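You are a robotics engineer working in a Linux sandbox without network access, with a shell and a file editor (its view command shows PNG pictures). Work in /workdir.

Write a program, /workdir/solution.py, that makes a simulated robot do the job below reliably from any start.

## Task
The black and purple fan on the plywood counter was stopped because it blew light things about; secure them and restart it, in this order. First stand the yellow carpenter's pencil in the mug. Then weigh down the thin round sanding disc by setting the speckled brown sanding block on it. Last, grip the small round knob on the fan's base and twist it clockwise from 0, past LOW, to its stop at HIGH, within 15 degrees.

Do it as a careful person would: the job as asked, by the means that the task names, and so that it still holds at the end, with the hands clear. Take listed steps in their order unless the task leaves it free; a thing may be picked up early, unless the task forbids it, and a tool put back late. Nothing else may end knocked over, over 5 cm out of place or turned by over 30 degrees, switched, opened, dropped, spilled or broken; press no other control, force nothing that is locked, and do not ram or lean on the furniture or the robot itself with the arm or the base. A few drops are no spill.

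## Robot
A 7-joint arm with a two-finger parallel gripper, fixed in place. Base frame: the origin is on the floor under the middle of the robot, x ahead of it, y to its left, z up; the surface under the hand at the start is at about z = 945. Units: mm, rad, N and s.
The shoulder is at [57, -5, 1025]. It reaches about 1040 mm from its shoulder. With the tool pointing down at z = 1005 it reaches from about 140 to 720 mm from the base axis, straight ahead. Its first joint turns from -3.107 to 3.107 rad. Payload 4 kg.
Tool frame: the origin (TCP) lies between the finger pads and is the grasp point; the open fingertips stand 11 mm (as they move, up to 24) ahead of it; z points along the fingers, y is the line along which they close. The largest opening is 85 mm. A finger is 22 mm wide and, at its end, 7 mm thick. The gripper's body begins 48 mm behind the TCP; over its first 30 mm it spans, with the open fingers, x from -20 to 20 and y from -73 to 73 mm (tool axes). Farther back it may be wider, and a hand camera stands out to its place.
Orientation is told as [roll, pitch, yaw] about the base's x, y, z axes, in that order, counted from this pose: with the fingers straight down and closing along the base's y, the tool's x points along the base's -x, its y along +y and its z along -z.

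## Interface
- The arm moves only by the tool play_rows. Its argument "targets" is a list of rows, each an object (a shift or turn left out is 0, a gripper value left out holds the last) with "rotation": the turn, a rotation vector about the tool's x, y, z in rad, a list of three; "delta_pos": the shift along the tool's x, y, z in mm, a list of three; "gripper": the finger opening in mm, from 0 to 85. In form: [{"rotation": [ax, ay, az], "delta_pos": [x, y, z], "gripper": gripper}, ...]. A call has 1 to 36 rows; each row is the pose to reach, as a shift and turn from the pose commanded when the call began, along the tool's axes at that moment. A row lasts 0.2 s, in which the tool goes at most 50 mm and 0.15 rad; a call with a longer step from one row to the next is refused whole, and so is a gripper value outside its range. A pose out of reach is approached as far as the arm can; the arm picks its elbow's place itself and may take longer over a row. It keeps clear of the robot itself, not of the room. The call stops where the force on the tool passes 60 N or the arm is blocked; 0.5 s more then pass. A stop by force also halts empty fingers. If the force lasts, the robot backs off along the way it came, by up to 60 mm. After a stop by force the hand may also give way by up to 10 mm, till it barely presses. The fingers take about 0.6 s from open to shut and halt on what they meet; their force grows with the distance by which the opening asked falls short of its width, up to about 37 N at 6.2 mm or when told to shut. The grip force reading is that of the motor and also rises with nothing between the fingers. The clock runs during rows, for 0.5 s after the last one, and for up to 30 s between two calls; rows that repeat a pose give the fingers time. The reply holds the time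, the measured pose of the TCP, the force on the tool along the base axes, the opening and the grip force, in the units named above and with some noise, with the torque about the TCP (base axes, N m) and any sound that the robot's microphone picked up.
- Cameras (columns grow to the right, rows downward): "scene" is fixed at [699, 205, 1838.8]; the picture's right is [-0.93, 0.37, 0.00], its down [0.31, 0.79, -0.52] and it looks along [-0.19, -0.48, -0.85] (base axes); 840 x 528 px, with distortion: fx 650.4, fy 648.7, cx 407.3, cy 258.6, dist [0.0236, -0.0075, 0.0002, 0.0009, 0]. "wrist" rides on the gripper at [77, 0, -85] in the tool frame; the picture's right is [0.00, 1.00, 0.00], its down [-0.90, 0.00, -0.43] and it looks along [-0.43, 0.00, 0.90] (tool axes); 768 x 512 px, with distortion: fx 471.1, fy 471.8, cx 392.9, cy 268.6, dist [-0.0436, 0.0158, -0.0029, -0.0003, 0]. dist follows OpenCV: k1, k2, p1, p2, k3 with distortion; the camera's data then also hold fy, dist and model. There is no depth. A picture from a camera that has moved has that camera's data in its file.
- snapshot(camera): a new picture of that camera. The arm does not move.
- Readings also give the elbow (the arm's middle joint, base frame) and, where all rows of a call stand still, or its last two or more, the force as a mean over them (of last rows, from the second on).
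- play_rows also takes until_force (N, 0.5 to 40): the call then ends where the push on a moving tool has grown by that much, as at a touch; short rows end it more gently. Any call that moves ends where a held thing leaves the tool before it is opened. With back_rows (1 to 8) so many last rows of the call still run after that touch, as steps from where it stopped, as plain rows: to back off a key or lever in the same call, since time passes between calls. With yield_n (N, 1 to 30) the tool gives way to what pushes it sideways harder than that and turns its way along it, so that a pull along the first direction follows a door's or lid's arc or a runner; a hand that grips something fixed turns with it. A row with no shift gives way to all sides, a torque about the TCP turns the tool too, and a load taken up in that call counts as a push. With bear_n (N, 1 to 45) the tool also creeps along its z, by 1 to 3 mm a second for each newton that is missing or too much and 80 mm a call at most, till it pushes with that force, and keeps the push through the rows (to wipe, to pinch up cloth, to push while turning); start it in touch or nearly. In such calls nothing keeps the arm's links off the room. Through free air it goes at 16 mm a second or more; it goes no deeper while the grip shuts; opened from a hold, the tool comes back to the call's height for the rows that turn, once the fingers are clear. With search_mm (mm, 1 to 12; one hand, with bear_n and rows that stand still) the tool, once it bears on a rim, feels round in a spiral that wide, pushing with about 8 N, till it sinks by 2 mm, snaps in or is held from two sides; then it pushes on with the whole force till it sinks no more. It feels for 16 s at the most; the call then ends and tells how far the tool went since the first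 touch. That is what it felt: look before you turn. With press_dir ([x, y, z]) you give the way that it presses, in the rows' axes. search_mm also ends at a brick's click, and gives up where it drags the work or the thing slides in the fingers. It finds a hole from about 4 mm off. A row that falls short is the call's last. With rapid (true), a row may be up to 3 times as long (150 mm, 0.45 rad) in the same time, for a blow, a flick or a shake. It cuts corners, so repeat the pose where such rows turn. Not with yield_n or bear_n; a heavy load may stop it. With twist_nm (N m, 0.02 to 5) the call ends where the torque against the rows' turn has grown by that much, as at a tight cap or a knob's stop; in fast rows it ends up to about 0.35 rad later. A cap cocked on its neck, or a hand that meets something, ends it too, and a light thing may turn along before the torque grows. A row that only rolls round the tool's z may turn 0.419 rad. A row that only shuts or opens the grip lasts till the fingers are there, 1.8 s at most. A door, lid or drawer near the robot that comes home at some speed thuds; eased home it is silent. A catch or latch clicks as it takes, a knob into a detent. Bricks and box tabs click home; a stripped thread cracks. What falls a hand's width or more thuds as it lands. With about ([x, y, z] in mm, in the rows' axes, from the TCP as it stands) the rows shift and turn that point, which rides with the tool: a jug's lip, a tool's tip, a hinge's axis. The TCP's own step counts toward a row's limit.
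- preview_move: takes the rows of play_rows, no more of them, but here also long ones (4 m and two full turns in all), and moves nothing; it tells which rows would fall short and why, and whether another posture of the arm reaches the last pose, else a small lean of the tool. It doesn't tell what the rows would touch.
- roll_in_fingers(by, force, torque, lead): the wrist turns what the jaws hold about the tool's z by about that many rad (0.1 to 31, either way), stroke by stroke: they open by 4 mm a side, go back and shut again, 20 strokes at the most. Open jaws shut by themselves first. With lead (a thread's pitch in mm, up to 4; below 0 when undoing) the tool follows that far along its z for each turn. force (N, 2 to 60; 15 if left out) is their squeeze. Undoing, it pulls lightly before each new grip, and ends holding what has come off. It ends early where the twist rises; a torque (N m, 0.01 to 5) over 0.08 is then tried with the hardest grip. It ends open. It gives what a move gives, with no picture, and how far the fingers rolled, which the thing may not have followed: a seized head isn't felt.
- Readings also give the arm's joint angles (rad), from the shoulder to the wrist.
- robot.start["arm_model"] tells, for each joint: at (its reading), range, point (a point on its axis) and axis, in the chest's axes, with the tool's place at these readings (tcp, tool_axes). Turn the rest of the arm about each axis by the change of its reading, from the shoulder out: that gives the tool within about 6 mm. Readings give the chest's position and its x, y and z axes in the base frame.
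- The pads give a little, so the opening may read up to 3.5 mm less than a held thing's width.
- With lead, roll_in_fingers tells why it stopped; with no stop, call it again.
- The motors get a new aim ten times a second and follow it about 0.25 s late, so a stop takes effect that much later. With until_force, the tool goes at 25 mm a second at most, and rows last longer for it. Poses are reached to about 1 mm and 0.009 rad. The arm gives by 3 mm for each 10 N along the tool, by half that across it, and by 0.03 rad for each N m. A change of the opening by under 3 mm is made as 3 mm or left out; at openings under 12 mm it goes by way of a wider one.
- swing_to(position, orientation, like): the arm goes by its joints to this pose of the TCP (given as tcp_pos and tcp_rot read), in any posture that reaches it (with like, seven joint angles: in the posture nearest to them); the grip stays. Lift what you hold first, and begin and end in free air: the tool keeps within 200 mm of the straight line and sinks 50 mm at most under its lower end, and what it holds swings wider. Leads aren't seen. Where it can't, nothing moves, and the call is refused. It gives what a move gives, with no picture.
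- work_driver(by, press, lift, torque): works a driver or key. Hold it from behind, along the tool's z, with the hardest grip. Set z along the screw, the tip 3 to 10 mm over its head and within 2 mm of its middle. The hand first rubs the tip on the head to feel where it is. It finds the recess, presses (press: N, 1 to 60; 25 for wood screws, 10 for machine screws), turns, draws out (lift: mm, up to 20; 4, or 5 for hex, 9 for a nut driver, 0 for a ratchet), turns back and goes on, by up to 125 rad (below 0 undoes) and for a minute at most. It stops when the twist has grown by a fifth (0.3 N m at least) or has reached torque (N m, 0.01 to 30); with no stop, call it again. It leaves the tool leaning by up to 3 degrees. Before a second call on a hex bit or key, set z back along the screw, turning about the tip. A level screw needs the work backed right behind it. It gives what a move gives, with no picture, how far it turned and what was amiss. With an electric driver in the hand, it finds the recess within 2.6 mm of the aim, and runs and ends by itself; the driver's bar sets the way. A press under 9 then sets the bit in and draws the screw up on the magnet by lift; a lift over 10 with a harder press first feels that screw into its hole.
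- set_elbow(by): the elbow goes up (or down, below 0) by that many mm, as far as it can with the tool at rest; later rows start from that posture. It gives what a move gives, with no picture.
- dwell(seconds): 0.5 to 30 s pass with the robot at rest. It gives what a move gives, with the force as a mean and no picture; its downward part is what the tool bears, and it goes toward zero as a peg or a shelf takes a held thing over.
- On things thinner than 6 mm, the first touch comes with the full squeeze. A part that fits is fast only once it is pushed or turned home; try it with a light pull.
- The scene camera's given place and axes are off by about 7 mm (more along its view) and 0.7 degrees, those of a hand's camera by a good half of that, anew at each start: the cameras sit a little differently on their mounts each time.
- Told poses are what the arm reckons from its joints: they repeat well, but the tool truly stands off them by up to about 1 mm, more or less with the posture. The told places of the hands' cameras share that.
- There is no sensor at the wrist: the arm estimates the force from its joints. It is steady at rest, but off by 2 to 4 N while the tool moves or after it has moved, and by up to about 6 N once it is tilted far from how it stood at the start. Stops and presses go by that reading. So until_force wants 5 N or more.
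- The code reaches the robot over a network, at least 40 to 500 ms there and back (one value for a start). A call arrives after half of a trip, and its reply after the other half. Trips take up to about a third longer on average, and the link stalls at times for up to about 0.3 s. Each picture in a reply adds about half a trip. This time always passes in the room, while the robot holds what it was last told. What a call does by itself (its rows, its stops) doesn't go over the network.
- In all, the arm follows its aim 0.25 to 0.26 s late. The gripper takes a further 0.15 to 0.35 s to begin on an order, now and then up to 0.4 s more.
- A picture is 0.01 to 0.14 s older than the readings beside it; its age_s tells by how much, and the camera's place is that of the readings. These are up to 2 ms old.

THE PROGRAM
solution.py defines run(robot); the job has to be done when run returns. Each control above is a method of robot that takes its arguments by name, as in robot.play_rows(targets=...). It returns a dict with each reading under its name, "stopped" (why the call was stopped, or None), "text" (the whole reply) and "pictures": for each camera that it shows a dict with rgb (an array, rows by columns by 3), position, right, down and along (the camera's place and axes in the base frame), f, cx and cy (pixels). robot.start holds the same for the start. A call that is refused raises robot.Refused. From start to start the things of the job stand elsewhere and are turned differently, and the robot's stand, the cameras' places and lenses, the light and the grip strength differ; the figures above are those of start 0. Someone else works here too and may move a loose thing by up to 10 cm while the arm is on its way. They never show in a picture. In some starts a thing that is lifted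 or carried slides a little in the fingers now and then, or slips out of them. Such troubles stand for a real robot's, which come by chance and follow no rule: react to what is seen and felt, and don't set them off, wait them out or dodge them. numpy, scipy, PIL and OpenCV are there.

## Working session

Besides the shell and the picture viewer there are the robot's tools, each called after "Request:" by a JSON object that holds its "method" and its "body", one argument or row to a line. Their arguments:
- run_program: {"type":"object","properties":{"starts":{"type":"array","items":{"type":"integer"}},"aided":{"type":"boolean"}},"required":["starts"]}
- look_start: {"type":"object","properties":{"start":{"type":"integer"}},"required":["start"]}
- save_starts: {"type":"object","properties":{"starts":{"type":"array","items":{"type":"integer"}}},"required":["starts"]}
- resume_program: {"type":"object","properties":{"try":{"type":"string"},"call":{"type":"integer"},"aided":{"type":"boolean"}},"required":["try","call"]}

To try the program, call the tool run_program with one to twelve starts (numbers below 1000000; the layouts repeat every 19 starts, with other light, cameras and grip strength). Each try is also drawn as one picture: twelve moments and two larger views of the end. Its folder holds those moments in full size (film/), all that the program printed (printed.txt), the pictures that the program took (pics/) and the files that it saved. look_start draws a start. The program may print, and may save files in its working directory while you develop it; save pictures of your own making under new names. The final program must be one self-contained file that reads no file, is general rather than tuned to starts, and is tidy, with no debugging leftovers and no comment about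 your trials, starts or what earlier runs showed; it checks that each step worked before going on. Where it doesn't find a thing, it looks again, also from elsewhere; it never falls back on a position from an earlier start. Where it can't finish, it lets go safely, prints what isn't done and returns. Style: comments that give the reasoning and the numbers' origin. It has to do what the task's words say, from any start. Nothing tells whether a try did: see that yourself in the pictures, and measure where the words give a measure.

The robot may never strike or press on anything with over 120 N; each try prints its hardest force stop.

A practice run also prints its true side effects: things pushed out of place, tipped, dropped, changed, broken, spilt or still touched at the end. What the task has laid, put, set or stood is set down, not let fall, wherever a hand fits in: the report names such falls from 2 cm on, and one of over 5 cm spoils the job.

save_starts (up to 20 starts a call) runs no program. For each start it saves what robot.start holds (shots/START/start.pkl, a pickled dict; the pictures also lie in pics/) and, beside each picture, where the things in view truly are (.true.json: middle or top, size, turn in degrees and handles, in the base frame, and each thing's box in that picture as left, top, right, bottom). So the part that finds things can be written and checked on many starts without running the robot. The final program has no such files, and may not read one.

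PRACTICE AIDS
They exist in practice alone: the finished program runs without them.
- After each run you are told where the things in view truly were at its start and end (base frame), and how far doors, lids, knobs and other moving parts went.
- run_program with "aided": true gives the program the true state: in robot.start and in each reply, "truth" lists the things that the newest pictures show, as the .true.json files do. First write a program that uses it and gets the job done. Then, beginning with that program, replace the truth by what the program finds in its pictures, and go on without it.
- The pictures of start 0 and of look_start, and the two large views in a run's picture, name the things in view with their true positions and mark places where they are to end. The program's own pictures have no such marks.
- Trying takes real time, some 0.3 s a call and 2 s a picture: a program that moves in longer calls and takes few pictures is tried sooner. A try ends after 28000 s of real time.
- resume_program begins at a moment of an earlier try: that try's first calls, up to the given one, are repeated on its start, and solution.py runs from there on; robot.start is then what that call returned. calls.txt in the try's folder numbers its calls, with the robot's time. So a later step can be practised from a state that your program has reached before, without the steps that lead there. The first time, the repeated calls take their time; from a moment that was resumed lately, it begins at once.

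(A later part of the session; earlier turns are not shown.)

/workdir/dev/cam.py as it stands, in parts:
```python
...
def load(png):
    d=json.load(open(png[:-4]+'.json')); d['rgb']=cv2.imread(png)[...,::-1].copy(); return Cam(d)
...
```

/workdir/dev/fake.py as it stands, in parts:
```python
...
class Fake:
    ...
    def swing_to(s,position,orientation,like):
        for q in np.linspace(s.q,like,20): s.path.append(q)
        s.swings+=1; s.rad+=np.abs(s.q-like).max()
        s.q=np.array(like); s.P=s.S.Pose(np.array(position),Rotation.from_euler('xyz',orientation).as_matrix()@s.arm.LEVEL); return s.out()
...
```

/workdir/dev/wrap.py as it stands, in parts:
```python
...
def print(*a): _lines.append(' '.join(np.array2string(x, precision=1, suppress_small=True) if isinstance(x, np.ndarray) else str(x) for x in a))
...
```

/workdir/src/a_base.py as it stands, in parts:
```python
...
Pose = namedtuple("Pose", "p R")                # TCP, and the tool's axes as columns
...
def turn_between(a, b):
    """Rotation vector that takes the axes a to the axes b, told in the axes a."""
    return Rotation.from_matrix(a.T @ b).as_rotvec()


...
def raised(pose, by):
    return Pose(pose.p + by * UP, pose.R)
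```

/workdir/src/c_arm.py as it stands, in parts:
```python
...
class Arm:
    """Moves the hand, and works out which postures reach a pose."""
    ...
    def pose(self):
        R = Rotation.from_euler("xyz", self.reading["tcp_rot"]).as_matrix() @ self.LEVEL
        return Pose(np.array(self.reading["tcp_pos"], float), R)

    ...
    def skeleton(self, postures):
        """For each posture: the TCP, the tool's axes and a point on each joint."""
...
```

```bash
cd /workdir; for s in 64 66 71; do echo == $s; cat runs/011_start$s/out.txt | cut -c1-260; done
```

```text
== 64
      carpenter pencil [370.0, 467.0, 948.0] -90.0 0
   # 2 swing 6.6 [0.864, 0.101, 0.047, 1.627, -0.508, 0.422, 0.585]
fanview True
      carpenter pencil [370.0, 467.0, 948.0] -90.0 0
   # 4 swing 11.0 [1.089, 0.215, -0.03, 1.278, 0.009, 1.3, -0.005]
      carpenter pencil [370.0, 467.0, 948.0] -90.0 0
   # 6 swing 13.1 [1.004, 0.26, 0.016, 1.218, -0.005, 1.321, 0.002]
      carpenter pencil [370.0, 467.0, 948.0] -90.0 0
   # 8 swing 19.1 [0.923, 0.487, -0.066, 1.625, 1.215, -0.136, -0.778]
   # 9 swing 22.4 [0.469, 0.225, 0.023, 1.995, 1.991, -0.862, -1.246]
pencil way (3.141592653589793, np.float64(0.8726646259971648), 36)
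      carpenter pencil [370.0, 467.0, 948.0] -90.0 0
      carpenter pencil [370.0, 467.0, 948.0] -90.0 0
   # 15 play_rows 34.5 stopped in row 13: the force on the tool changed by as much as was asked; the commanded pose now lies on the row's line, as far along as the tool got ["stopped in row 13: the force on the tool changed by as much as was asked; the command
touch -2.1206020198039823 [-2.5, -0.4, -0.5]
at [-0.2 -0.  -0.4] grip 14.9
lifted 14.9
      carpenter pencil [370.0, 467.0, 1018.0] -90.0 0
   REFUSED swing_to it found no way there; nothing moved {'position': [334.4354438774122, 672.0580828505426, 1277.1262453235254], 'orientation': [-0.4814891943377979, 1.2854448350910705, -2.5077851238496978], 'like': [1.2156359608595366, 0.2918480715146232, 0.
   REFUSED swing_to it found no way there; nothing moved {'position': [447.9037779309216, 442.7565295962911, 1331.9655422966412], 'orientation': [0.680391833462128, 1.1444642036321317, -1.5877065113003832], 'like': [0.8699705940417355, -0.043760603589004944, 0
   REFUSED swing_to it found no way there; nothing moved {'position': [519.4983747442716, 562.245697178789, 1277.8061667435177], 'orientation': [-0.38438629033540583, 1.3007777001754124, -2.7016178116869716], 'like': [0.9164588148960541, 0.2918480715146232, 0.
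   # 22 swing 48.8 [0.852, 0.408, -0.066, 1.379, 1.262, -0.236, -0.691]
   REFUSED swing_to it found no way there; nothing moved {'position': [179.87916571441622, 433.73369720190055, 1169.8771640703983], 'orientation': [0.0, 0.34571231262863567, -1.4287787710210522], 'like': [1.1827335316532415, 0.1007290255423251, 0.0, 1.41350260
   # 23 swing 51.0 [0.822, 0.25, -0.059, 1.541, 1.107, -0.045, -0.658]
   # 24 swing 57.8 [1.477, 0.602, 0.002, 0.679, 0.283, 1.653, -0.913]
      carpenter pencil [220.0, 600.0, 1122.0] -151.0 45
   # 26 swing 61.1 [1.159, 0.093, 0.054, 0.986, -0.105, 1.806, -1.407]
   # 27 swing 63.4 [0.834, 0.585, 0.005, 0.618, -0.55, 1.868, -1.799]
drop way (np.float64(5.497787143782138), np.float64(0.17453292519943295))
      carpenter pencil [285.0, 516.0, 1172.0] -45.0 97
      carpenter pencil [285.0, 516.0, 1173.0] -45.0 97
   # 31 play_rows 69.0 stopped in row 11: the force on the tool changed by as much as was asked; the commanded pose now lies on the row's line, as far along as the tool got ["stopped in row 11: the force on the tool changed by as much as was asked; the command
      carpenter pencil [286.0, 514.0, 1115.0] -43.0 98
   # 33 play_rows 71.2 stopped in row 4: the force on the tool changed by as much as was asked; the commanded pose now lies on the row's line, as far along as the tool got ["stopped in row 4: the force on the tool changed by as much as was asked; the commanded
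touch [-4.2  3.7 90.1] [-0.2, -1.1, 0.9]
      carpenter pencil [286.0, 514.0, 1115.0] -45.0 99
      carpenter pencil [286.0, 514.0, 1115.0] -45.0 99
   # 39 swing 85.8 [1.087, 0.218, -0.031, 1.272, 0.009, 1.307, -0.003]
      carpenter pencil [370.0, 484.0, 948.0] -78.0 0
   # 41 swing 89.6 [1.585, 0.48, -0.031, 1.061, 0.023, 1.004, -0.016]
      carpenter pencil [370.0, 484.0, 948.0] -78.0 0
   # 43 swing 93.1 [1.391, 0.328, 0.014, 1.121, -0.003, 1.347, 0.005]
      carpenter pencil [370.0, 484.0, 948.0] -78.0 0
   # 45 swing 97.9 [1.281, 0.307, -0.04, 1.567, -0.169, 0.73, 0.333]
block way (0, np.float64(0.5585053606381855), 30)
      carpenter pencil [370.0, 484.0, 948.0] -78.0 0
      carpenter pencil [370.0, 484.0, 948.0] -78.0 0
grip 62.0
lifted 62.0
   # 52 swing 112.8 [1.318, 0.532, -0.061, 0.976, -0.12, 1.056, 0.271]
      carpenter pencil [370.0, 484.0, 948.0] -78.0 0
   # 54 swing 115.6 [1.606, 0.902, 0.014, 0.668, -0.014, 1.011, 0.003]
drop way (np.float64(1.6026718118024412), np.float64(0.5585053606381855), 30)
      carpenter pencil [370.0, 484.0, 948.0] -78.0 0
   # 58 play_rows 123.0 stopped in row 17: the force on the tool changed by as much as was asked; the commanded pose now lies on the row's line, as far along as the tool got ["stopped in row 17: the force on the tool changed by as much as was asked; the comman
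touch [-0.3  0.6 -0. ] [-2.3, 0.4, 0.3]
      carpenter pencil [370.0, 484.0, 948.0] -78.0 0
      carpenter pencil [370.0, 484.0, 948.0] -78.0 0
   # 63 swing 130.7 [1.592, 0.483, -0.017, 1.052, 0.014, 1.009, -0.009]
      carpenter pencil [370.0, 484.0, 948.0] -78.0 0
   # 65 swing 137.0 [0.757, 0.522, -0.044, 1.749, 0.686, -0.515, -0.504]
knob way [16. -6. 75.]
      carpenter pencil [370.0, 484.0, 948.0] -78.0 0
      carpenter pencil [370.0, 484.0, 948.0] -78.0 0
      carpenter pencil [370.0, 484.0, 948.0] -78.0 0
grip 27.7 [-4.3, 0.6, -2.3]
arc [-5.6, 2.1, -2.0] [0.4, -0.34, -0.36] [1.103, 0.892, 0.251, 1.414, 0.11, -0.464, -0.29] [-0.2 -0.2  0.1]
back [0.658, 0.962, -0.216, 1.258, 1.114, -0.522, -0.709] [ 0.7 -0.9  0.2]
      carpenter pencil [370.0, 484.0, 948.0] -78.0 0
      knob 22.5 [562.0, 714.0, 995.0]
grip 27.7 [-2.2, -0.5, -1.8]
arc [-5.0, 1.4, -2.5] [0.43, -0.37, -0.33] [1.086, 0.89, 0.22, 1.414, 0.093, -0.463, -0.244] [-0.4 -0.4 -0.1]
back [0.627, 0.972, -0.284, 1.255, 1.127, -0.487, -0.679] [-0.6  0.2 -0.5]
      carpenter pencil [370.0, 484.0, 948.0] -78.0 0
      knob 44.7 [563.0, 714.0, 995.0]
grip 27.7 [0.1, -0.2, -2.4]
   # 83 play_rows 175.5 None ['heard: click']
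arc [-1.5, -0.7, -1.5] [0.5, -0.29, -0.35] [1.065, 0.888, 0.183, 1.412, 0.077, -0.464, -0.204] [-0.4 -0.  -0.2]
back [0.599, 0.979, -0.344, 1.257, 1.127, -0.452, -0.639] [-0.4 -0.4 -0.2]
      carpenter pencil [370.0, 484.0, 948.0] -78.0 0
      knob 66.3 [562.0, 714.0, 995.0]
grip 27.7 [-2.4, 0.2, -2.4]
arc [-3.9, 1.3, -1.4] [0.22, -0.3, -0.41] [1.049, 0.887, 0.155, 1.414, 0.061, -0.466, -0.171] [-0.5 -0.3  0.1]
back [0.559, 0.997, -0.429, 1.257, 1.129, -0.41, -0.581] [ 0.  -0.6 -0. ]
      carpenter pencil [370.0, 484.0, 948.0] -78.0 0
      knob 88.0 [562.0, 714.0, 995.0]
grip 27.7 [-2.4, -0.1, -2.0]
arc [-3.8, 1.0, -2.8] [0.5, -0.37, -0.21] [1.03, 0.887, 0.12, 1.412, 0.033, -0.464, -0.12] [-0.4 -0.4  0.1]
back [0.517, 1.018, -0.522, 1.25, 1.152, -0.361, -0.539] [-0.4  0.2  0.1]
      carpenter pencil [370.0, 484.0, 948.0] -78.0 0
      knob 109.9 [562.0, 714.0, 995.0]
grip 27.1 [-2.6, -0.6, -2.0]
   # 98 play_rows 208.8 None ['heard: click']
arc [-2.3, 0.8, -2.2] [0.43, -0.44, 0.24] [0.777, 0.911, -0.175, 1.375, 0.435, -0.45, -0.199] [ 0.2  0.  -0. ]
      carpenter pencil [370.0, 484.0, 948.0] -78.0 0
      knob 120.0 [562.0, 714.0, 995.0]
      carpenter pencil [370.0, 484.0, 948.0] -78.0 0
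      knob 120.0 [562.0, 714.0, 995.0]
== 66
      carpenter pencil [380.0, -184.0, 948.0] -85.0 0
   # 2 swing 2.8 [-0.988, 0.281, 0.021, 1.428, 0.005, 1.442, -1.424]
   # 3 swing 7.5 [-0.637, 0.483, 0.035, 1.627, 0.635, 0.15, -1.299]
   # 4 swing 10.8 [-1.077, 0.239, 0.019, 1.986, 1.183, -0.62, -0.892]
fanview True
      carpenter pencil [380.0, -184.0, 948.0] -85.0 0
   # 6 swing 17.7 [-0.565, 0.134, -0.017, 1.375, 0.009, 1.286, -0.005]
      carpenter pencil [380.0, -184.0, 948.0] -85.0 0
   # 8 swing 20.2 [-0.485, -0.236, 0.01, 1.719, 0.007, 1.312, -0.002]
      carpenter pencil [380.0, -184.0, 948.0] -85.0 0
   # 10 swing 26.6 [-0.147, 0.019, -0.206, 1.892, 0.466, 1.251, -1.695]
pencil way (0, np.float64(0.4363323129985824), 36)
      carpenter pencil [380.0, -184.0, 948.0] -85.0 0
      carpenter pencil [380.0, -184.0, 948.0] -85.0 0
   # 16 play_rows 38.0 stopped in row 13: the force on the tool changed by as much as was asked; the commanded pose now lies on the row's line, as far along as the tool got ["stopped in row 13: the force on the tool changed by as much as was asked; the command
touch -2.253955751515832 [-1.3, -1.7, 2.4]
at [ 0.2  0.4 -0.3] grip 14.8
lifted 14.8
      carpenter pencil [380.0, -184.0, 1019.0] -85.0 1
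   # 23 swing 50.0 [-0.258, -0.093, -0.037, 1.737, 0.466, 1.426, -0.855]
   # 24 swing 52.4 [-0.244, 0.192, -0.044, 1.304, 0.131, 1.323, -0.36]
      carpenter pencil [577.0, -163.0, 1142.0] -32.0 5
   # 26 swing 55.7 [-0.738, 0.091, 0.028, 0.99, -0.361, 1.742, -0.916]
   # 27 swing 58.6 [-1.037, 0.517, 0.021, 1.059, -0.948, 1.787, -1.408]
drop way (np.float64(3.9269908169872414), np.float64(0.17453292519943295))
      carpenter pencil [511.0, -263.0, 1154.0] -135.0 80
      carpenter pencil [511.0, -263.0, 1154.0] -135.0 80
      carpenter pencil [508.0, -266.0, 1073.0] -135.0 80
   # 33 play_rows 67.8 stopped in row 13: the force on the tool changed by as much as was asked; the commanded pose now lies on the row's line, as far along as the tool got ["stopped in row 13: the force on the tool changed by as much as was asked; the command
touch [ 2.2  2.9 41.4] [0.6, 2.3, -2.0]
      carpenter pencil [507.0, -267.0, 1048.0] -135.0 79
      carpenter pencil [507.0, -267.0, 1048.0] -135.0 79
   # 39 swing 78.5 [-0.602, 0.126, -0.03, 1.031, -0.183, 1.183, -0.48]
   # 40 swing 80.8 [-0.595, 0.131, -0.045, 1.381, 0.003, 1.279, -0.002]
      carpenter pencil [521.0, -256.0, 1031.0] -136.0 54
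   # 42 swing 84.1 [-0.218, 0.553, -0.012, 0.764, 0.003, 1.478, -0.002]
      carpenter pencil [521.0, -256.0, 1031.0] -136.0 54
   # 44 swing 87.1 [-0.482, 0.499, 0.016, 0.857, -0.01, 1.442, 0.005]
      carpenter pencil [521.0, -256.0, 1031.0] -136.0 54
   # 46 swing 93.7 [-0.634, 0.778, -0.028, 0.621, -0.215, 1.618, 1.08]
block way (3.141592653589793, np.float64(0.2617993877991494), 0)
      carpenter pencil [521.0, -256.0, 1031.0] -136.0 54
      carpenter pencil [521.0, -256.0, 1031.0] -136.0 54
grip 62.1
lifted 62.1
   # 53 swing 108.5 [-0.445, 0.607, 0.031, 0.67, -0.103, 1.532, 0.248]
      carpenter pencil [521.0, -256.0, 1031.0] -136.0 54
   # 55 swing 111.0 [-0.257, 0.73, -0.024, 0.901, -0.063, 1.258, 0.302]
drop way (np.float64(0.05377553359698234), np.float64(0.2617993877991494), 0)
      carpenter pencil [521.0, -256.0, 1031.0] -136.0 54
   # 59 play_rows 117.8 stopped in row 17: the force on the tool changed by as much as was asked; the commanded pose now lies on the row's line, as far along as the tool got ["stopped in row 17: the force on the tool changed by as much as was asked; the comman
touch [-0.  -0.4  0.7] [-1.5, 0.3, 0.1]
      carpenter pencil [521.0, -256.0, 1031.0] -136.0 54
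      carpenter pencil [521.0, -256.0, 1031.0] -136.0 54
   # 64 swing 124.8 [-0.209, 0.548, 0.003, 0.771, -0.003, 1.475, 0.003]
      carpenter pencil [521.0, -256.0, 1031.0] -136.0 54
   # 66 swing 129.1 [-0.789, 0.291, 0.028, 1.511, 0.044, 0.63, -0.066]
   # 67 swing 133.6 [-0.976, 0.496, -0.017, 1.799, 0.86, -0.614, -0.618]
knob way [ 16. -16.  75.]
      carpenter pencil [521.0, -256.0, 1031.0] -136.0 54
      carpenter pencil [521.0, -256.0, 1031.0] -136.0 54
      carpenter pencil [521.0, -256.0, 1031.0] -136.0 54
grip 27.5 [-1.5, 2.3, -1.7]
arc [-1.0, 1.1, -0.5] [-0.09, -0.08, 0.19] [-0.536, 0.853, 0.291, 1.522, 0.044, -0.524, -0.26] [-0.5  0.1 -0.4]
back [-1.051, 0.96, -0.127, 1.246, 1.344, -0.717, -0.902] [-0.3  0.5 -0.7]
      carpenter pencil [521.0, -256.0, 1031.0] -136.0 54
      knob 31.6 [694.0, -562.0, 995.0]
grip 27.5 [-0.1, 2.1, -1.6]
   # 80 play_rows 159.1 stopped in row 10: the torque grew by the amount asked; the commanded pose is now the measured one ['stopped in row 10: the torque grew by the amount asked; the commanded pose is now the measured one']
arc [-2.1, 0.5, -1.4] [-0.09, -0.08, 0.28] [-0.78, 0.85, 0.052, 1.494, 0.45, -0.559, -0.367] [-1.8 -1.9 -0.2]
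   REFUSED play_rows row 1 steps farther than a row can; nothing moved 
Traceback (most recent call last):
  File "solution.py", line 708, in run
    try: _inner(w)
         ~~~~~~^^^
  File "solution.py", line 685, in run
    job.turn_knob()
    ~~~~~~~~~~~~~^^
  File "solution.py", line 663, in turn_knob
    arm.follow(arc[::-1])
    ~~~~~~~~~~^^^^^^^^^^^
  File "solution.py", line 273, in follow
    if not self._take(self.robot.play_rows(targets=rows, **guards), part[-1]):
                      ~~~~~~~~~~~~~~~~~~~~^^^^^^^^^^^^^^^^^^^^^^^^
  File "solution.py", line 697, in call
    try: r = getattr(s._r, name)(**kw)
             ~~~~~~~~~~~~~~~~~~~^^^^^^
Refused: row 1 steps farther than a row can; nothing moved

== 71
      carpenter pencil [427.0, -306.0, 948.0] -62.0 0
   # 2 swing 8.2 [-0.667, 0.241, 0.049, 1.449, -0.463, 0.461, 0.522]
fanview True
      carpenter pencil [427.0, -306.0, 948.0] -62.0 0
   # 4 swing 11.8 [0.073, 0.314, -0.019, 1.312, 0.012, 0.918, -0.009]
      carpenter pencil [427.0, -306.0, 948.0] -62.0 0
   # 6 swing 15.5 [-0.578, 0.012, 0.119, 1.506, -0.009, 1.279, 0.012]
      carpenter pencil [427.0, -306.0, 948.0] -62.0 0
   # 8 swing 20.3 [-0.422, -0.051, -0.086, 2.042, 0.546, 0.785, -1.063]
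pencil way (0, np.float64(0.5759586531581288), 36)
      carpenter pencil [427.0, -306.0, 948.0] -62.0 0
      carpenter pencil [427.0, -306.0, 948.0] -62.0 0
   # 14 play_rows 32.2 stopped in row 13: the force on the tool changed by as much as was asked; the commanded pose now lies on the row's line, as far along as the tool got ["stopped in row 13: the force on the tool changed by as much as was asked; the command
touch -1.4763412676463759 [1.5, -0.8, 1.5]
at [-0.1  0.  -0.4] grip 14.8
lifted 14.8
      carpenter pencil [427.0, -306.0, 1015.0] -62.0 3
   # 21 swing 45.1 [0.031, 0.532, -0.014, 0.805, 0.19, 1.51, -0.539]
      carpenter pencil [712.0, -56.0, 1127.0] -29.0 20
   # 23 swing 49.0 [0.091, 0.318, 0.028, 0.824, 0.159, 1.251, -1.274]
   REFUSED swing_to it found no way there; nothing moved {'position': [772.9273582421141, 60.77671037104113, 1213.9443418650844], 'orientation': [5.551115123125783e-17, -0.8203047484373347, 0.7853981633974481], 'like': [-0.17750337282225662, 0.6479124986424096
   REFUSED swing_to it found no way there; nothing moved {'position': [772.8692759208792, 61.21788940143796, 1213.9443418650844], 'orientation': [5.551115123125783e-17, -0.8203047484373348, -0.5235987755982987], 'like': [0.32560282246884176, 0.5932677423252476
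   REFUSED swing_to it found no way there; nothing moved {'position': [772.8692759208792, 60.852404725788, 1213.9443418650844], 'orientation': [-5.551115123125783e-17, -0.8203047484373348, 0.5235987755982989], 'like': [-0.10070470331038212, 0.513826247884202, 
   REFUSED swing_to it found no way there; nothing moved {'position': [772.8327638473628, 61.12974145836431, 1213.9443418650844], 'orientation': [2.7755575615628914e-17, -0.8203047484373349, -0.2617993877991497], 'like': [0.2378565095089252, 0.4824986012559270
   REFUSED swing_to it found no way there; nothing moved {'position': [772.8327638473628, 60.940552668861656, 1213.9443418650844], 'orientation': [-2.7755575615628914e-17, -0.8203047484373349, 0.26179938779914946], 'like': [0.004969003435179073, 0.442999853305
   REFUSED swing_to it found no way there; nothing moved {'position': [789.0163250175468, 70.17490786836719, 1212.6916703732613], 'orientation': [0.0, -0.6806784082777884, 0.5235987755982989], 'like': [-0.04834882534816469, 0.6744567498130303, 0.0, 0.573331978
   REFUSED swing_to it found no way there; nothing moved {'position': [790.8424569495193, 56.30405873570912, 1212.6916703732613], 'orientation': [2.7755575615628914e-17, -0.6806784082777884, -0.2617993877991497], 'like': [0.19433706949461843, 0.643006746725774
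   REFUSED swing_to it found no way there; nothing moved {'position': [789.0163250175468, 51.895386258858785, 1212.6916703732613], 'orientation': [0.0, -0.6806784082777884, -0.5235987755982987], 'like': [0.2605358701584397, 0.7643657024659453, 0.0, 0.398523026
Traceback (most recent call last):
  File "solution.py", line 708, in run
    try: _inner(w)
         ~~~~~~^^^
  File "solution.py", line 682, in run
    if job.pick_pencil() and job.insert_pencil(): break
                             ~~~~~~~~~~~~~~~~~^^
  File "solution.py", line 529, in insert_pencil
    print('drop way', way.how)
                      ^^^^^^^
AttributeError: 'NoneType' object has no attribute 'how'
```

```bash
cd /workdir && grep -h -E "MOVED|LOST|REFUSED" runs/011_*/out.txt | cut -c1-300; grep -c . runs/011_*/out.txt; grep -E "^(touch|lifted|at )" runs/011_*/out.txt | cut -c1-150
```

```text
LOST
MOVED block at near
   REFUSED swing_to it found no way there; nothing moved {'position': [334.4354438774122, 672.0580828505426, 1277.1262453235254], 'orientation': [-0.4814891943377979, 1.2854448350910705, -2.5077851238496978], 'like': [1.2156359608595366, 0.2918480715146232, 0.0, 1.5132765671959651, 1.342384364298999
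   REFUSED swing_to it found no way there; nothing moved {'position': [447.9037779309216, 442.7565295962911, 1331.9655422966412], 'orientation': [0.680391833462128, 1.1444642036321317, -1.5877065113003832], 'like': [0.8699705940417355, -0.043760603589004944, 0.0, 1.6577888487459758, 0.14334899818255
   REFUSED swing_to it found no way there; nothing moved {'position': [519.4983747442716, 562.245697178789, 1277.8061667435177], 'orientation': [-0.38438629033540583, 1.3007777001754124, -2.7016178116869716], 'like': [0.9164588148960541, 0.2918480715146232, 0.0, 1.5132765671959651, 1.360311273321788
   REFUSED swing_to it found no way there; nothing moved {'position': [179.87916571441622, 433.73369720190055, 1169.8771640703983], 'orientation': [0.0, 0.34571231262863567, -1.4287787710210522], 'like': [1.1827335316532415, 0.1007290255423251, 0.0, 1.413502609581954, -0.1773607487317778, 1.32976342
   REFUSED swing_to it found no way there; nothing moved {'position': [308.5374790034517, -204.73517720742032, 1169.8771640703983], 'orientation': [0.0, 0.34571231262863567, 2.8743428782542013], 'like': [-0.8767832006499643, -0.19828540898180325, 0.0, 1.6931267310868423, -0.19955510791514242, 1.3636
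   REFUSED play_rows row 1 steps farther than a row can; nothing moved 
   REFUSED swing_to it found no way there; nothing moved {'position': [772.9273582421141, 60.77671037104113, 1213.9443418650844], 'orientation': [5.551115123125783e-17, -0.8203047484373347, 0.7853981633974481], 'like': [-0.17750337282225662, 0.6479124986424096, 0.0, 0.7154650986621596, -0.6728060862
   REFUSED swing_to it found no way there; nothing moved {'position': [772.8692759208792, 61.21788940143796, 1213.9443418650844], 'orientation': [5.551115123125783e-17, -0.8203047484373348, -0.5235987755982987], 'like': [0.32560282246884176, 0.5932677423252476, 0.0, 0.8133841222151327, 0.63081104830
   REFUSED swing_to it found no way there; nothing moved {'position': [772.8692759208792, 60.852404725788, 1213.9443418650844], 'orientation': [-5.551115123125783e-17, -0.8203047484373348, 0.5235987755982989], 'like': [-0.10070470331038212, 0.513826247884202, 0.0, 0.9492364219361781, -0.522782189051
   REFUSED swing_to it found no way there; nothing moved {'position': [772.8327638473628, 61.12974145836431, 1213.9443418650844], 'orientation': [2.7755575615628914e-17, -0.8203047484373349, -0.2617993877991497], 'like': [0.2378565095089252, 0.48249860125592703, 0.0, 1.0006944072014676, 0.4445832224
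   REFUSED swing_to it found no way there; nothing moved {'position': [772.8327638473628, 60.940552668861656, 1213.9443418650844], 'orientation': [-2.7755575615628914e-17, -0.8203047484373349, 0.26179938779914946], 'like': [0.004969003435179073, 0.4429998533050217, 0.0, 1.0638604578061885, -0.250579
   REFUSED swing_to it found no way there; nothing moved {'position': [789.0163250175468, 70.17490786836719, 1212.6916703732613], 'orientation': [0.0, -0.6806784082777884, 0.5235987755982989], 'like': [-0.04834882534816469, 0.6744567498130303, 0.0, 0.5733319782301507, -0.36001660576919214, 1.3128289
   REFUSED swing_to it found no way there; nothing moved {'position': [790.8424569495193, 56.30405873570912, 1212.6916703732613], 'orientation': [2.7755575615628914e-17, -0.6806784082777884, -0.2617993877991497], 'like': [0.19433706949461843, 0.6430067467257741, 0.0, 0.6318333630178635, 0.2962622121
   REFUSED swing_to it found no way there; nothing moved {'position': [789.0163250175468, 51.895386258858785, 1212.6916703732613], 'orientation': [0.0, -0.6806784082777884, -0.5235987755982987], 'like': [0.2605358701584397, 0.7643657024659453, 0.0, 0.3985230262325321, 0.4630796321693962, 1.469909078
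MOVED block at near
runs/011_start57/out.txt:78
runs/011_start58/out.txt:91
runs/011_start59/out.txt:77
runs/011_start62/out.txt:93
runs/011_start63/out.txt:101
runs/011_start64/out.txt:98
runs/011_start65/out.txt:93
runs/011_start66/out.txt:93
runs/011_start67/out.txt:82
runs/011_start68/out.txt:91
runs/011_start71/out.txt:39
runs/011_start72/out.txt:104
runs/011_start57/out.txt:touch -2.276341267646444 [0.1, -0.3, 4.5]
runs/011_start57/out.txt:at [-0.2 -0.3  0.3] grip 14.8
runs/011_start57/out.txt:lifted 14.8
runs/011_start57/out.txt:touch [ 1.9  2.8 41.6] [0.7, 0.0, 1.9]
runs/011_start57/out.txt:lifted 62.0
runs/011_start57/out.txt:touch [-0.2  0.3 -0.3] [1.8, -0.7, 1.5]
runs/011_start58/out.txt:touch -1.4580036337338242 [-2.5, 0.7, -0.2]
runs/011_start58/out.txt:at [ 0.5  0.2 -0.2] grip 14.8
runs/011_start58/out.txt:lifted 14.8
runs/011_start58/out.txt:touch [-0.4  2.8 44.5] [-1.1, -1.9, 0.8]
runs/011_start58/out.txt:lifted 61.9
runs/011_start58/out.txt:touch [-0.   0.1 15.1] [-2.6, -1.9, -3.2]
runs/011_start59/out.txt:touch -1.058003633733847 [0.5, 4.0, 0.0]
runs/011_start59/out.txt:at [ 0.7 -0.3 -0.6] grip 15.0
runs/011_start59/out.txt:lifted 15.0
runs/011_start59/out.txt:touch [-0.4  0.4 -0.1] [-1.8, 1.0, 0.9]
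runs/011_start59/out.txt:lifted 61.9
runs/011_start59/out.txt:touch [ 0.4  0.3 -0. ] [-0.1, 2.5, -1.6]
runs/011_start62/out.txt:touch -1.4763412676463759 [-0.2, -1.5, 0.9]
runs/011_start62/out.txt:at [-0.   0.3 -0.8] grip 14.8
runs/011_start62/out.txt:lifted 14.8
runs/011_start62/out.txt:touch [0.5 0.3 3.5] [0.9, 0.2, 1.6]
runs/011_start62/out.txt:lifted 62.0
runs/011_start62/out.txt:lifted 62.0
runs/011_start62/out.txt:touch [ 0.1 -0.1  0.7] [1.7, 0.2, -0.8]
runs/011_start63/out.txt:touch -1.8763412676463531 [-0.5, 0.8, 0.9]
runs/011_start63/out.txt:at [0.4 0.1 0.4] grip 14.8
runs/011_start63/out.txt:lifted 14.8
runs/011_start63/out.txt:touch [ 0.5  3.  41.4] [0.2, -1.1, -0.5]
runs/011_start63/out.txt:lifted 62.0
runs/011_start63/out.txt:touch [-0.  -0.7  3.2] [-0.4, -0.3, 1.2]
runs/011_start64/out.txt:touch -2.1206020198039823 [-2.5, -0.4, -0.5]
runs/011_start64/out.txt:at [-0.2 -0.  -0.4] grip 14.9
runs/011_start64/out.txt:lifted 14.9
runs/011_start64/out.txt:touch [-4.2  3.7 90.1] [-0.2, -1.1, 0.9]
runs/011_start64/out.txt:lifted 62.0
runs/011_start64/out.txt:touch [-0.3  0.6 -0. ] [-2.3, 0.4, 0.3]
runs/011_start65/out.txt:touch -2.5763412676463986 [-1.4, 0.0, 1.2]
runs/011_start65/out.txt:at [ 0.7 -0.4  0.4] grip 14.7
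runs/011_start65/out.txt:lifted 14.7
runs/011_start65/out.txt:touch [ 1.3  3.3 40.4] [-1.0, 2.1, 3.0]
runs/011_start65/out.txt:lifted 61.9
runs/011_start65/out.txt:touch [0.4 0.2 0.4] [-1.3, -0.2, 2.8]
runs/011_start66/out.txt:touch -2.253955751515832 [-1.3, -1.7, 2.4]
runs/011_start66/out.txt:at [ 0.2  0.4 -0.3] grip 14.8
runs/011_start66/out.txt:lifted 14.8
runs/011_start66/out.txt:touch [ 2.2  2.9 41.4] [0.6, 2.3, -2.0]
runs/011_start66/out.txt:lifted 62.1
runs/011_start66/out.txt:touch [-0.  -0.4  0.7] [-1.5, 0.3, 0.1]
runs/011_start67/out.txt:touch -1.853955751515855 [2.0, 1.9, 1.1]
runs/011_start67/out.txt:at [-0.1 -0.3  0.2] grip 15.3
runs/011_start67/out.txt:lifted 14.8
runs/011_start67/out.txt:touch [-0.   0.8 -0.1] [1.5, 2.8, -0.4]
runs/011_start67/out.txt:lifted 62.0
runs/011_start67/out.txt:touch [-0.2  0.2 -0.1] [3.5, 0.2, 0.6]
runs/011_start68/out.txt:touch -1.7539557515158322 [-2.0, -0.3, 0.4]
runs/011_start68/out.txt:at [0.7 0.  0.4] grip 14.8
runs/011_start68/out.txt:lifted 14.8
runs/011_start68/out.txt:touch [-0.7  3.6 41.2] [-0.9, 2.9, 1.1]
runs/011_start68/out.txt:lifted 62.0
runs/011_start68/out.txt:touch [ 0.6 -0.3  0.4] [-2.4, 0.3, -0.3]
runs/011_start71/out.txt:touch -1.4763412676463759 [1.5, -0.8, 1.5]
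runs/011_start71/out.txt:at [-0.1  0.  -0.4] grip 14.8
runs/011_start71/out.txt:lifted 14.8
runs/011_start72/out.txt:touch -2.358003633733915 [0.2, 1.4, 0.6]
runs/011_start72/out.txt:at [-0.5  0.6 -0.5] grip 14.8
runs/011_start72/out.txt:lifted 14.8
runs/011_start72/out.txt:touch [ 0.6  1.  -0.5] [-1.8, -1.6, -1.4]
runs/011_start72/out.txt:lifted 62.0
runs/011_start72/out.txt:touch [-0.1 -0.2 -0.4] [-1.9, 2.6, 0.7]
```

```bash
cd /workdir && grep REFUSED runs/011_start71/out.txt runs/011_start64/out.txt runs/011_start6[2378]/out.txt | sed -E 's/([0-9]\.[0-9]{2})[0-9]+(e-[0-9]+)?/\1\2/g; s/REFUSED swing_to it found no way there; nothing moved//' ; grep -l -E "MOVED|LOST" runs/011*/out.txt; python3 - <<'E'
import pickle,numpy as np,glob
from scipy.spatial.transform import Rotation as Ro
print(pickle.load(open('shots/0/start.pkl','rb'))['arm_model']['range'])
for run in sorted(glob.glob('runs/011_*')):
    L=pickle.load(open(run+'/log.pkl','rb')); print('==',run); last={}
    for n,(name,kw,r) in enumerate(L):
        p=np.array(r['tcp_pos']); R=Ro.from_euler('xyz',r['tcp_rot']).as_matrix()@np.diag([-1,1,-1.])
        if name!='snapshot': continue
        for o in r.get('truth',[]):
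            k=o['name'].split()[-1]
            if k not in('pencil','block','mug','disc'): continue
            c=np.array(o['centre']); held=r['grip_width']<(20 if k=='pencil' else 64) and r['grip_width']>(10 if k=='pencil' else 55) and np.linalg.norm(c-p)<100
            if held:
                y,t=np.radians([o['yaw'],o['tilt']]); a=np.array([np.cos(y)*np.cos(t),np.sin(y)*np.cos(t),-np.sin(t)])
                print('  ',n,k,'in hand',((c-p)@R).round(0),'axis',(a@R).round(2),o['tilt'],r['grip_width'])
            elif k in last and np.linalg.norm(c-last[k])>4: print('  ',n,k,last[k],'->',c,o['yaw'],o['tilt'])
            last[k]=c
E
```

```text
runs/011_start71/out.txt:    {'position': [772.92, 60.77, 1213.94], 'orientation': [5.55e-17, -0.82, 0.78], 'like': [-0.17, 0.64, 0.0, 0.71, -0.67, 1.29, -2.15]}
runs/011_start71/out.txt:    {'position': [772.86, 61.21, 1213.94], 'orientation': [5.55e-17, -0.82, -0.52], 'like': [0.32, 0.59, 0.0, 0.81, 0.63, 1.19, 2.22]}
runs/011_start71/out.txt:    {'position': [772.86, 60.85, 1213.94], 'orientation': [-5.55e-17, -0.82, 0.52], 'like': [-0.10, 0.51, 0.0, 0.94, -0.52, 1.02, -2.39]}
runs/011_start71/out.txt:    {'position': [772.83, 61.12, 1213.94], 'orientation': [2.77e-17, -0.82, -0.26], 'like': [0.23, 0.48, 0.0, 1.00, 0.44, 0.95, 2.51]}
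runs/011_start71/out.txt:    {'position': [772.83, 60.94, 1213.94], 'orientation': [-2.77e-17, -0.82, 0.26], 'like': [0.00, 0.44, 0.0, 1.06, -0.25, 0.84, -2.79]}
runs/011_start71/out.txt:    {'position': [789.01, 70.17, 1212.69], 'orientation': [0.0, -0.68, 0.52], 'like': [-0.04, 0.67, 0.0, 0.57, -0.36, 1.31, -2.58]}
runs/011_start71/out.txt:    {'position': [790.84, 56.30, 1212.69], 'orientation': [2.77e-17, -0.68, -0.26], 'like': [0.19, 0.64, 0.0, 0.63, 0.29, 1.25, 2.68]}
runs/011_start71/out.txt:    {'position': [789.01, 51.89, 1212.69], 'orientation': [0.0, -0.68, -0.52], 'like': [0.26, 0.76, 0.0, 0.39, 0.46, 1.46, 2.43]}
runs/011_start64/out.txt:    {'position': [334.43, 672.05, 1277.12], 'orientation': [-0.48, 1.28, -2.50], 'like': [1.21, 0.29, 0.0, 1.51, 1.34, 0.08, -1.49]}
runs/011_start64/out.txt:    {'position': [447.90, 442.75, 1331.96], 'orientation': [0.68, 1.14, -1.58], 'like': [0.86, -0.04, 0.0, 1.65, 0.14, 0.28, 0.12]}
runs/011_start64/out.txt:    {'position': [519.49, 562.24, 1277.80], 'orientation': [-0.38, 1.30, -2.70], 'like': [0.91, 0.29, 0.0, 1.51, 1.36, 0.07, -1.48]}
runs/011_start64/out.txt:    {'position': [179.87, 433.73, 1169.87], 'orientation': [0.0, 0.34, -1.42], 'like': [1.18, 0.10, 0.0, 1.41, -0.17, 1.32, 0.54]}
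runs/011_start62/out.txt
runs/011_start63/out.txt
runs/011_start72/out.txt
[[-3.05433, 3.05433], [-2.19911, 2.19911], [-3.05433, 3.05433], [0.03491, 2.53073], [-3.05433, 3.05433], [-2.04204, 2.04204], [-3.05433, 3.05433]]
== runs/011_start57Traceback (most recent call last):
  File "<stdin>", line 7, in <module>
KeyError: 'tcp_pos'
```

```bash
cd /workdir && cat > dev/inhand.py <<'E'
import pickle,numpy as np,glob,sys
from scipy.spatial.transform import Rotation as Ro
for run in sorted(glob.glob('runs/'+sys.argv[1])):
    L=pickle.load(open(run+'/log.pkl','rb')); print('==',run); last={}
    for n,(name,kw,r) in enumerate(L):
        if 'tcp_pos' in r: p=np.array(r['tcp_pos']); R=Ro.from_euler('xyz',r['tcp_rot']).as_matrix()@np.diag([-1,1,-1.]); w=r['grip_width']
        if 'heard' in r['text'] and 'click' not in r['text'] or 'left' in str(r['stopped']) : print('  ',n,name,r['stopped'],[l for l in r['text'].split('\n') if 'heard' in l])
        if name!='snapshot': continue
        for o in r.get('truth',[]):
            k=o['name'].split()[-1]
            if k not in('pencil','block','mug','disc'): continue
            c=np.array(o['centre']); held=w<(20 if k=='pencil' else 64) and w>(10 if k=='pencil' else 55) and np.linalg.norm(c-p)<100
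            if held:
                y,t=np.radians([o['yaw'],o['tilt']]); a=np.array([np.cos(y)*np.cos(t),np.sin(y)*np.cos(t),-np.sin(t)])
                print('  ',n,k,'in hand',((c-p)@R).round(0),'axis',(a@R).round(2),o['tilt'],w)
            elif k in last and np.linalg.norm(c-last[k])>4: print('  ',n,k,last[k],'->',c,o['yaw'],o['tilt'])
            last[k]=c
E
python3 dev/inhand.py '011_*'; python3 -c "
import pickle
L=pickle.load(open('runs/011_start62/log.pkl','rb')); print(L[1][2].keys(), L[1][2]['text'])"
```

```text
== runs/011_start57
   21 pencil in hand [35. -0. 52.] axis [ 0.84 -0.    0.55] 0 14.8
   23 pencil in hand [35. -1. 52.] axis [ 0.84 -0.    0.54] 13 14.8
   26 pencil in hand [35.  1. 51.] axis [ 0.84 -0.    0.55] 80 14.8
   27 pencil in hand [34.  0. 51.] axis [ 0.84 -0.    0.55] 80 14.8
   30 pencil in hand [34.  0. 51.] axis [ 0.84 -0.01  0.55] 80 14.8
   32 pencil in hand [35.  0. 51.] axis [ 0.85 -0.    0.53] 79 14.8
   33 pencil in hand [35.  0. 51.] axis [ 0.85 -0.    0.53] 79 14.8
   38 pencil [ 629. -116. 1048.] -> [ 637. -102. 1031.] -119.0 54
   52 block in hand [-31.   0.   3.] axis [-0.97 -0.   -0.26] 5 62.0
   55 block in hand [-31.  -0.   3.] axis [-0.97 -0.01 -0.26] 0 62.0
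   55 disc in hand [-48.  -0.  66.] axis [-0.8  -0.56 -0.22] 0 62.0
   59 block in hand [-31.  -0.   2.] axis [-0.97 -0.01 -0.26] 0 62.0
   59 disc in hand [-34.   0.  18.] axis [-0.8  -0.56 -0.21] 0 62.0
== runs/011_start58
   20 pencil in hand [30. -0. 58.] axis [ 0.73 -0.    0.68] 1 14.8
   23 pencil in hand [27. -0. 60.] axis [0.69 0.01 0.72] 26 14.8
   26 pencil in hand [27. -1. 62.] axis [ 0.67 -0.    0.74] 86 14.8
   27 pencil in hand [27. -1. 62.] axis [ 0.67 -0.    0.74] 86 14.8
   30 pencil in hand [26. -0. 62.] axis [ 0.67 -0.    0.74] 86 14.8
   32 pencil in hand [26.  0. 62.] axis [0.67 0.01 0.74] 86 14.8
   33 pencil in hand [26.  0. 62.] axis [0.67 0.   0.74] 86 14.8
   38 pencil [ 510.   88. 1050.] -> [ 513.   98. 1031.] -91.0 54
   51 block in hand [-8.  1. 19.] axis [0.87 0.   0.5 ] 10 61.9
   53 block in hand [-9.  0. 22.] axis [0.81 0.   0.59] 4 61.9
   53 disc in hand [-39.  -0.  67.] axis [-0.75  0.47 -0.47] 0 61.9
   57 block in hand [-9. -0. 22.] axis [0.82 0.   0.57] 3 61.9
   57 disc in hand [-20.  -0.  37.] axis [-0.75  0.47 -0.47] 0 61.9
== runs/011_start59
   21 pencil in hand [14.  1. 44.] axis [-0.74 -0.01 -0.67] 0 15.0
   23 pencil in hand [15.  0. 44.] axis [-1.   -0.    0.04] 22 15.0
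   26 pencil in hand [15.  0. 44.] axis [ 0.47 -0.01  0.89] 80 15.0
   27 pencil in hand [15.  0. 44.] axis [ 0.47 -0.01  0.89] 80 15.0
   30 pencil in hand [15.  1. 44.] axis [ 0.47 -0.01  0.88] 80 15.0
   32 pencil in hand [15.  0. 44.] axis [ 0.47 -0.01  0.88] 80 15.0
   33 pencil in hand [15.  0. 44.] axis [ 0.47 -0.01  0.88] 80 15.0
   38 pencil [ 410.  130. 1027.] -> [ 406.  139. 1019.] 108.0 60
   51 block in hand [-3. -1. 11.] axis [-0.99  0.   -0.13] 12 61.9
   53 block in hand [-3. -0. 12.] axis [-0.85  0.   -0.53] 0 61.9
   53 disc in hand [-39.  -0.  67.] axis [-0.17 -0.98 -0.1 ] 0 61.9
   57 block in hand [-3.  0. 11.] axis [-0.85  0.   -0.53] 0 61.9
   57 disc in hand [-13.   0.  24.] axis [-0.16 -0.98 -0.1 ] 0 61.9
== runs/011_start62
   20 pencil in hand [18.  1. 42.] axis [-0.85 -0.   -0.53] 1 14.8
   22 pencil in hand [18. -0. 41.] axis [-0.99 -0.01 -0.12] 13 14.8
   25 pencil in hand [18. -1. 43.] axis [ 0.65 -0.01  0.76] 83 14.8
   26 pencil in hand [19. -1. 43.] axis [ 0.65 -0.01  0.76] 83 14.8
   29 pencil in hand [19. -0. 44.] axis [ 0.65 -0.01  0.76] 83 14.8
   31 pencil in hand [19.  0. 43.] axis [ 0.65 -0.01  0.76] 83 14.8
   32 pencil in hand [19.  0. 43.] axis [ 0.65 -0.01  0.76] 83 14.8
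   38 pencil [ 378. -351. 1027.] -> [ 389. -345. 1023.] 31.0 68
   50 swing_to the held thing left the tool; the commanded pose is now the measured one []
   52 block [ 271. -572.  960.] -> [ 343. -587.  960.] -72.0 0
   67 block in hand [-5.  2. 11.] axis [0.79 0.01 0.62] 4 62.0
   69 block in hand [-5.  1. 11.] axis [0.79 0.01 0.61] 0 62.0
   69 disc in hand [-45.   1.  63.] axis [-0.6  -0.65 -0.47] 0 62.0
   73 block in hand [-5.  1. 11.] axis [0.79 0.01 0.62] 0 62.0
   73 disc in hand [-15.   0.  24.] axis [-0.6  -0.65 -0.47] 0 62.0
== runs/011_start63
   20 pencil in hand [34.  0. 52.] axis [0.84 0.   0.55] 0 14.8
   22 pencil in hand [34.  0. 50.] axis [0.84 0.01 0.54] 13 14.8
   25 pencil in hand [32.  0. 53.] axis [ 0.81 -0.    0.59] 83 14.8
   26 pencil in hand [32. -1. 53.] axis [ 0.81 -0.    0.59] 83 14.8
   29 pencil in hand [32. -0. 52.] axis [0.81 0.   0.59] 83 14.8
   31 pencil in hand [32.  0. 53.] axis [0.82 0.   0.58] 82 14.8
   32 pencil in hand [32.  0. 53.] axis [0.82 0.   0.58] 82 14.8
   37 pencil [ 406.   55. 1049.] -> [ 406.   70. 1031.] -92.0 54
   46 block [ 579. -270.  960.] -> [ 568. -369.  960.] 76.0 0
   61 block in hand [ 6. -1. 25.] axis [-1.   -0.    0.04] 22 62.0
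   63 block in hand [ 7. -1. 24.] axis [-0.83 -0.01 -0.56] 4 62.0
   63 disc in hand [-33.   0.  72.] axis [-0.34 -0.9  -0.26] 0 62.0
   67 block in hand [ 7. -1. 24.] axis [-0.78  0.01 -0.62] 0 62.0
   67 disc in hand [-5. -1. 35.] axis [-0.34 -0.9  -0.27] 0 62.0
== runs/011_start64
   21 pencil in hand [12.  0. 47.] axis [-0.65 -0.   -0.76] 0 14.9
   25 pencil in hand [ 4. -0. 53.] axis [-0.91 -0.    0.42] 45 14.9
   28 pencil in hand [ 2. -0. 55.] axis [ 0.39 -0.    0.92] 97 14.9
   29 pencil in hand [ 2. -0. 54.] axis [ 0.39 -0.    0.92] 97 14.9
   32 pencil in hand [ 2.  0. 55.] axis [0.37 0.   0.93] 98 14.9
   34 pencil in hand [ 3. -0. 55.] axis [0.36 0.   0.93] 99 14.9
   35 pencil in hand [ 3. -0. 55.] axis [0.36 0.   0.93] 99 14.9
   40 pencil [ 286.  514. 1115.] -> [370. 484. 948.] -78.0 0
   53 block in hand [-29.  -0.  -6.] axis [ 0.81 -0.    0.59] 2 62.0
   55 block in hand [-29.   0.  -5.] axis [0.85 0.01 0.53] 0 62.0
   55 disc in hand [-64.   1.  51.] axis [0.55 0.76 0.34] 0 62.0
   59 block in hand [-29.   0.  -5.] axis [0.85 0.01 0.53] 0 62.0
   59 disc in hand [-38.   0.   8.] axis [0.55 0.76 0.34] 0 62.0
== runs/011_start65
   20 pencil in hand [35. -1. 51.] axis [ 0.84 -0.01  0.54] 0 14.7
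   23 pencil in hand [34. -1. 50.] axis [ 0.84 -0.01  0.54] 27 14.7
   26 pencil in hand [33. -0. 51.] axis [ 0.84 -0.    0.54] 80 14.7
   27 pencil in hand [33. -0. 51.] axis [ 0.84 -0.01  0.54] 80 14.7
   30 pencil in hand [33. -1. 51.] axis [ 0.84 -0.    0.54] 80 14.7
   32 pencil in hand [34. -0. 51.] axis [ 0.84 -0.    0.54] 80 14.7
   33 pencil in hand [34. -0. 51.] axis [ 0.84 -0.    0.54] 80 14.7
   38 pencil [ 390.  -81. 1048.] -> [ 398.  -70. 1031.] -121.0 54
   51 block in hand [-5. -1. 12.] axis [ 0.85 -0.01  0.53] 12 61.9
   53 block in hand [-5. -1. 11.] axis [ 0.85 -0.02  0.53] 0 61.9
   53 disc in hand [-38.  -0.  67.] axis [-0.76  0.44 -0.48] 0 61.9
   57 block in hand [-4. -1. 11.] axis [ 0.85 -0.    0.53] 0 61.9
   57 disc in hand [-13.   0.  25.] axis [-0.76  0.44 -0.48] 0 61.9
== runs/011_start66
   22 pencil in hand [39. -0. 44.] axis [ 0.9  -0.01  0.43] 1 14.8
   25 pencil in hand [38.  0. 44.] axis [0.91 0.01 0.42] 5 14.8
   28 pencil in hand [38. -0. 44.] axis [ 0.9  -0.    0.43] 80 14.8
   29 pencil in hand [38. -0. 44.] axis [ 0.9  -0.    0.43] 80 14.8
   32 pencil in hand [38. -1. 44.] axis [ 0.9  -0.    0.43] 80 14.8
   34 pencil in hand [39. -1. 44.] axis [ 0.91 -0.    0.41] 79 14.8
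   35 pencil in hand [39. -1. 44.] axis [ 0.91 -0.    0.41] 79 14.8
   41 pencil [ 507. -267. 1048.] -> [ 521. -256. 1031.] -136.0 54
   54 block in hand [-1. -0. 11.] axis [-0.97 -0.   -0.25] 5 62.1
   56 block in hand [-1.  0. 11.] axis [-0.97  0.   -0.26] 0 62.1
   56 disc in hand [-19.   0.  74.] axis [-0.81 -0.54 -0.22] 0 62.1
   60 block in hand [-2. -0. 11.] axis [-0.97 -0.02 -0.26] 0 62.1
   60 disc in hand [-6. -0. 27.] axis [-0.81 -0.54 -0.22] 0 62.1
== runs/011_start67
   20 pencil in hand [20. -0. 35.] axis [-0.91 -0.01 -0.42] 0 14.8
   23 pencil in hand [20.  0. 35.] axis [-0.97 -0.01 -0.24] 6 14.8
   26 pencil in hand [21. -0. 35.] axis [ 0.72 -0.01  0.69] 81 14.8
   27 pencil in hand [21. -0. 35.] axis [ 0.71 -0.01  0.7 ] 80 14.8
   30 pencil in hand [21.  0. 35.] axis [ 0.71 -0.01  0.7 ] 80 14.8
   32 pencil in hand [21. -0. 35.] axis [ 0.71 -0.01  0.71] 80 14.8
   33 pencil in hand [21. -0. 35.] axis [ 0.71 -0.01  0.71] 80 14.8
   39 pencil [ 315. -283. 1026.] -> [ 319. -279. 1016.] 39.0 55
   52 block in hand [-5.  1. 11.] axis [ 0.61 -0.02  0.79] 4 62.0
   54 block in hand [-5.  0. 11.] axis [ 0.7  -0.01  0.71] 0 62.0
   54 disc in hand [-52.   0.  56.] axis [-0.65 -0.38 -0.66] 0 62.0
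   58 block in hand [-4.  1. 11.] axis [ 0.7  -0.01  0.71] 0 62.0
   58 disc in hand [-16.  -0.  21.] axis [-0.65 -0.38 -0.66] 0 62.0
== runs/011_start68
   20 pencil in hand [38.  0. 44.] axis [ 0.91 -0.    0.42] 0 14.8
   22 pencil in hand [38. -0. 45.] axis [ 0.91 -0.01  0.42] 5 14.8
   25 pencil in hand [38. -1. 44.] axis [ 0.91 -0.01  0.42] 80 14.8
   26 pencil in hand [38. -1. 44.] axis [ 0.91 -0.01  0.42] 80 14.8
   29 pencil in hand [38. -0. 44.] axis [ 0.91 -0.01  0.42] 80 14.8
   31 pencil in hand [38. -1. 44.] axis [ 0.91 -0.    0.41] 79 14.8
   32 pencil in hand [38. -1. 44.] axis [ 0.91 -0.    0.41] 79 14.8
   38 pencil [ 413.  117. 1048.] -> [ 417.  133. 1031.] -90.0 54
   51 block in hand [-3. -1. 12.] axis [ 0.91 -0.02  0.42] 5 62.0
   53 block in hand [-3. -1. 12.] axis [0.91 0.   0.42] 0 62.0
   53 disc in hand [-31.   1.  70.] axis [-0.86 -0.33 -0.4 ] 0 62.0
   57 block in hand [-3. -0. 11.] axis [ 0.9  -0.    0.43] 0 62.0
   57 disc in hand [-10.  -0.  26.] axis [-0.86 -0.32 -0.41] 0 62.0
== runs/011_start71
   20 pencil in hand [32. -0. 54.] axis [ 0.81 -0.01  0.59] 3 14.8
   22 pencil in hand [31.  0. 56.] axis [ 0.77 -0.01  0.64] 20 14.8
== runs/011_start72
   20 pencil in hand [16. -1. 44.] axis [-0.74  0.   -0.67] 0 14.8
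   23 pencil in hand [17. -0. 44.] axis [-1.    0.    0.04] 22 14.8
   26 pencil in hand [15. -0. 44.] axis [0.47 0.   0.88] 80 14.8
   27 pencil in hand [15. -0. 44.] axis [0.47 0.   0.88] 80 14.8
   30 pencil in hand [15. -1. 44.] axis [0.47 0.   0.88] 80 14.8
   32 pencil in hand [16. -1. 44.] axis [ 0.47 -0.    0.88] 80 14.8
   33 pencil in hand [16. -1. 44.] axis [ 0.47 -0.    0.88] 80 14.8
   38 pencil [ 535.  -93. 1026.] -> [ 541.  -81. 1022.] 61.0 66
   47 block [ 519. -255.  960.] -> [ 491. -209.  960.] -77.0 0
   63 block in hand [-30.  -0.   8.] axis [ 0.77 -0.01  0.64] 20 62.0
   65 block in hand [-30.   0.   8.] axis [ 1.   -0.01  0.  ] 0 62.0
   65 disc in hand [-30.   0.  73.] axis [-0.99  0.15 -0.  ] 0 62.0
   69 block in hand [-30.  -0.   8.] axis [ 1.   -0.02 -0.  ] 0 62.0
   69 disc in hand [-30.  -0.  24.] axis [-0.99  0.15  0.  ] 0 62.0
dict_keys(['stopped', 'text', 'taken', 'truth', 'pictures']) taken
```

```bash
cd /workdir && tail -12 runs/011_start71/calls.txt; cat > dev/ex6.py <<'E'
def run(robot):
    arm = Arm(robot); q0 = arm.joints; P0 = arm.pose
    print(P0.p, q0)
    goal = np.array([-0.17, 0.64, 0.0, 0.71, -0.67, 1.29, -2.15])
    p, R, _ = arm.skeleton(np.linspace(q0, goal, 13)[1:])
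    rows = [{"rotation": turn_between(P0.R, b).tolist(), "delta_pos": ((a - P0.p) @ P0.R).tolist()} for a, b in zip(p, R)]
    print(p.round())
    print(robot.preview_move(targets=rows)['text'])
    G = Pose(p[-1], R[-1])
    def attempt(label, pose, like):
        ang = Rotation.from_matrix(pose.R @ arm.LEVEL).as_euler("xyz")
        kw = dict(position=pose.p.tolist(), orientation=ang.tolist())
        if like is not None: kw['like'] = list(map(float, like))
        try:
            r = robot.swing_to(**kw); print(label, 'OK', r['joint angles'], r['tcp_pos'])
            ang = Rotation.from_matrix(P0.R @ arm.LEVEL).as_euler("xyz")
            try: r = robot.swing_to(position=P0.p.tolist(), orientation=ang.tolist(), like=q0.tolist()); print('  back', r['joint angles'])
            except robot.Refused as e: print('  back refused')
        except robot.Refused as e: print(label, 'refused', e)
    attempt('same', G, goal)
    attempt('nolike', G, None)
    for up in (15, 30, 60): attempt(f'up{up}', raised(G, up), goal)
    for k in (10, 8, 5): attempt(f'part{k}', Pose(p[k], R[k]), np.linspace(q0, goal, 13)[1:][k])
    attempt('aside', Pose(G.p + [-100, 100, 0], G.R), goal)
E
cat src/a_base.py src/c_arm.py dev/ex6.py > solution.py
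```

```text
12 28.1 s play_rows
13 28.5 s snapshot
14 32.2 s play_rows
15 33.5 s play_rows
16 34.9 s play_rows
17 36.9 s play_rows
18 38.6 s play_rows
19 40.2 s play_rows
20 40.6 s snapshot
21 45.1 s swing_to
22 45.4 s snapshot
23 49.0 s swing_to
```

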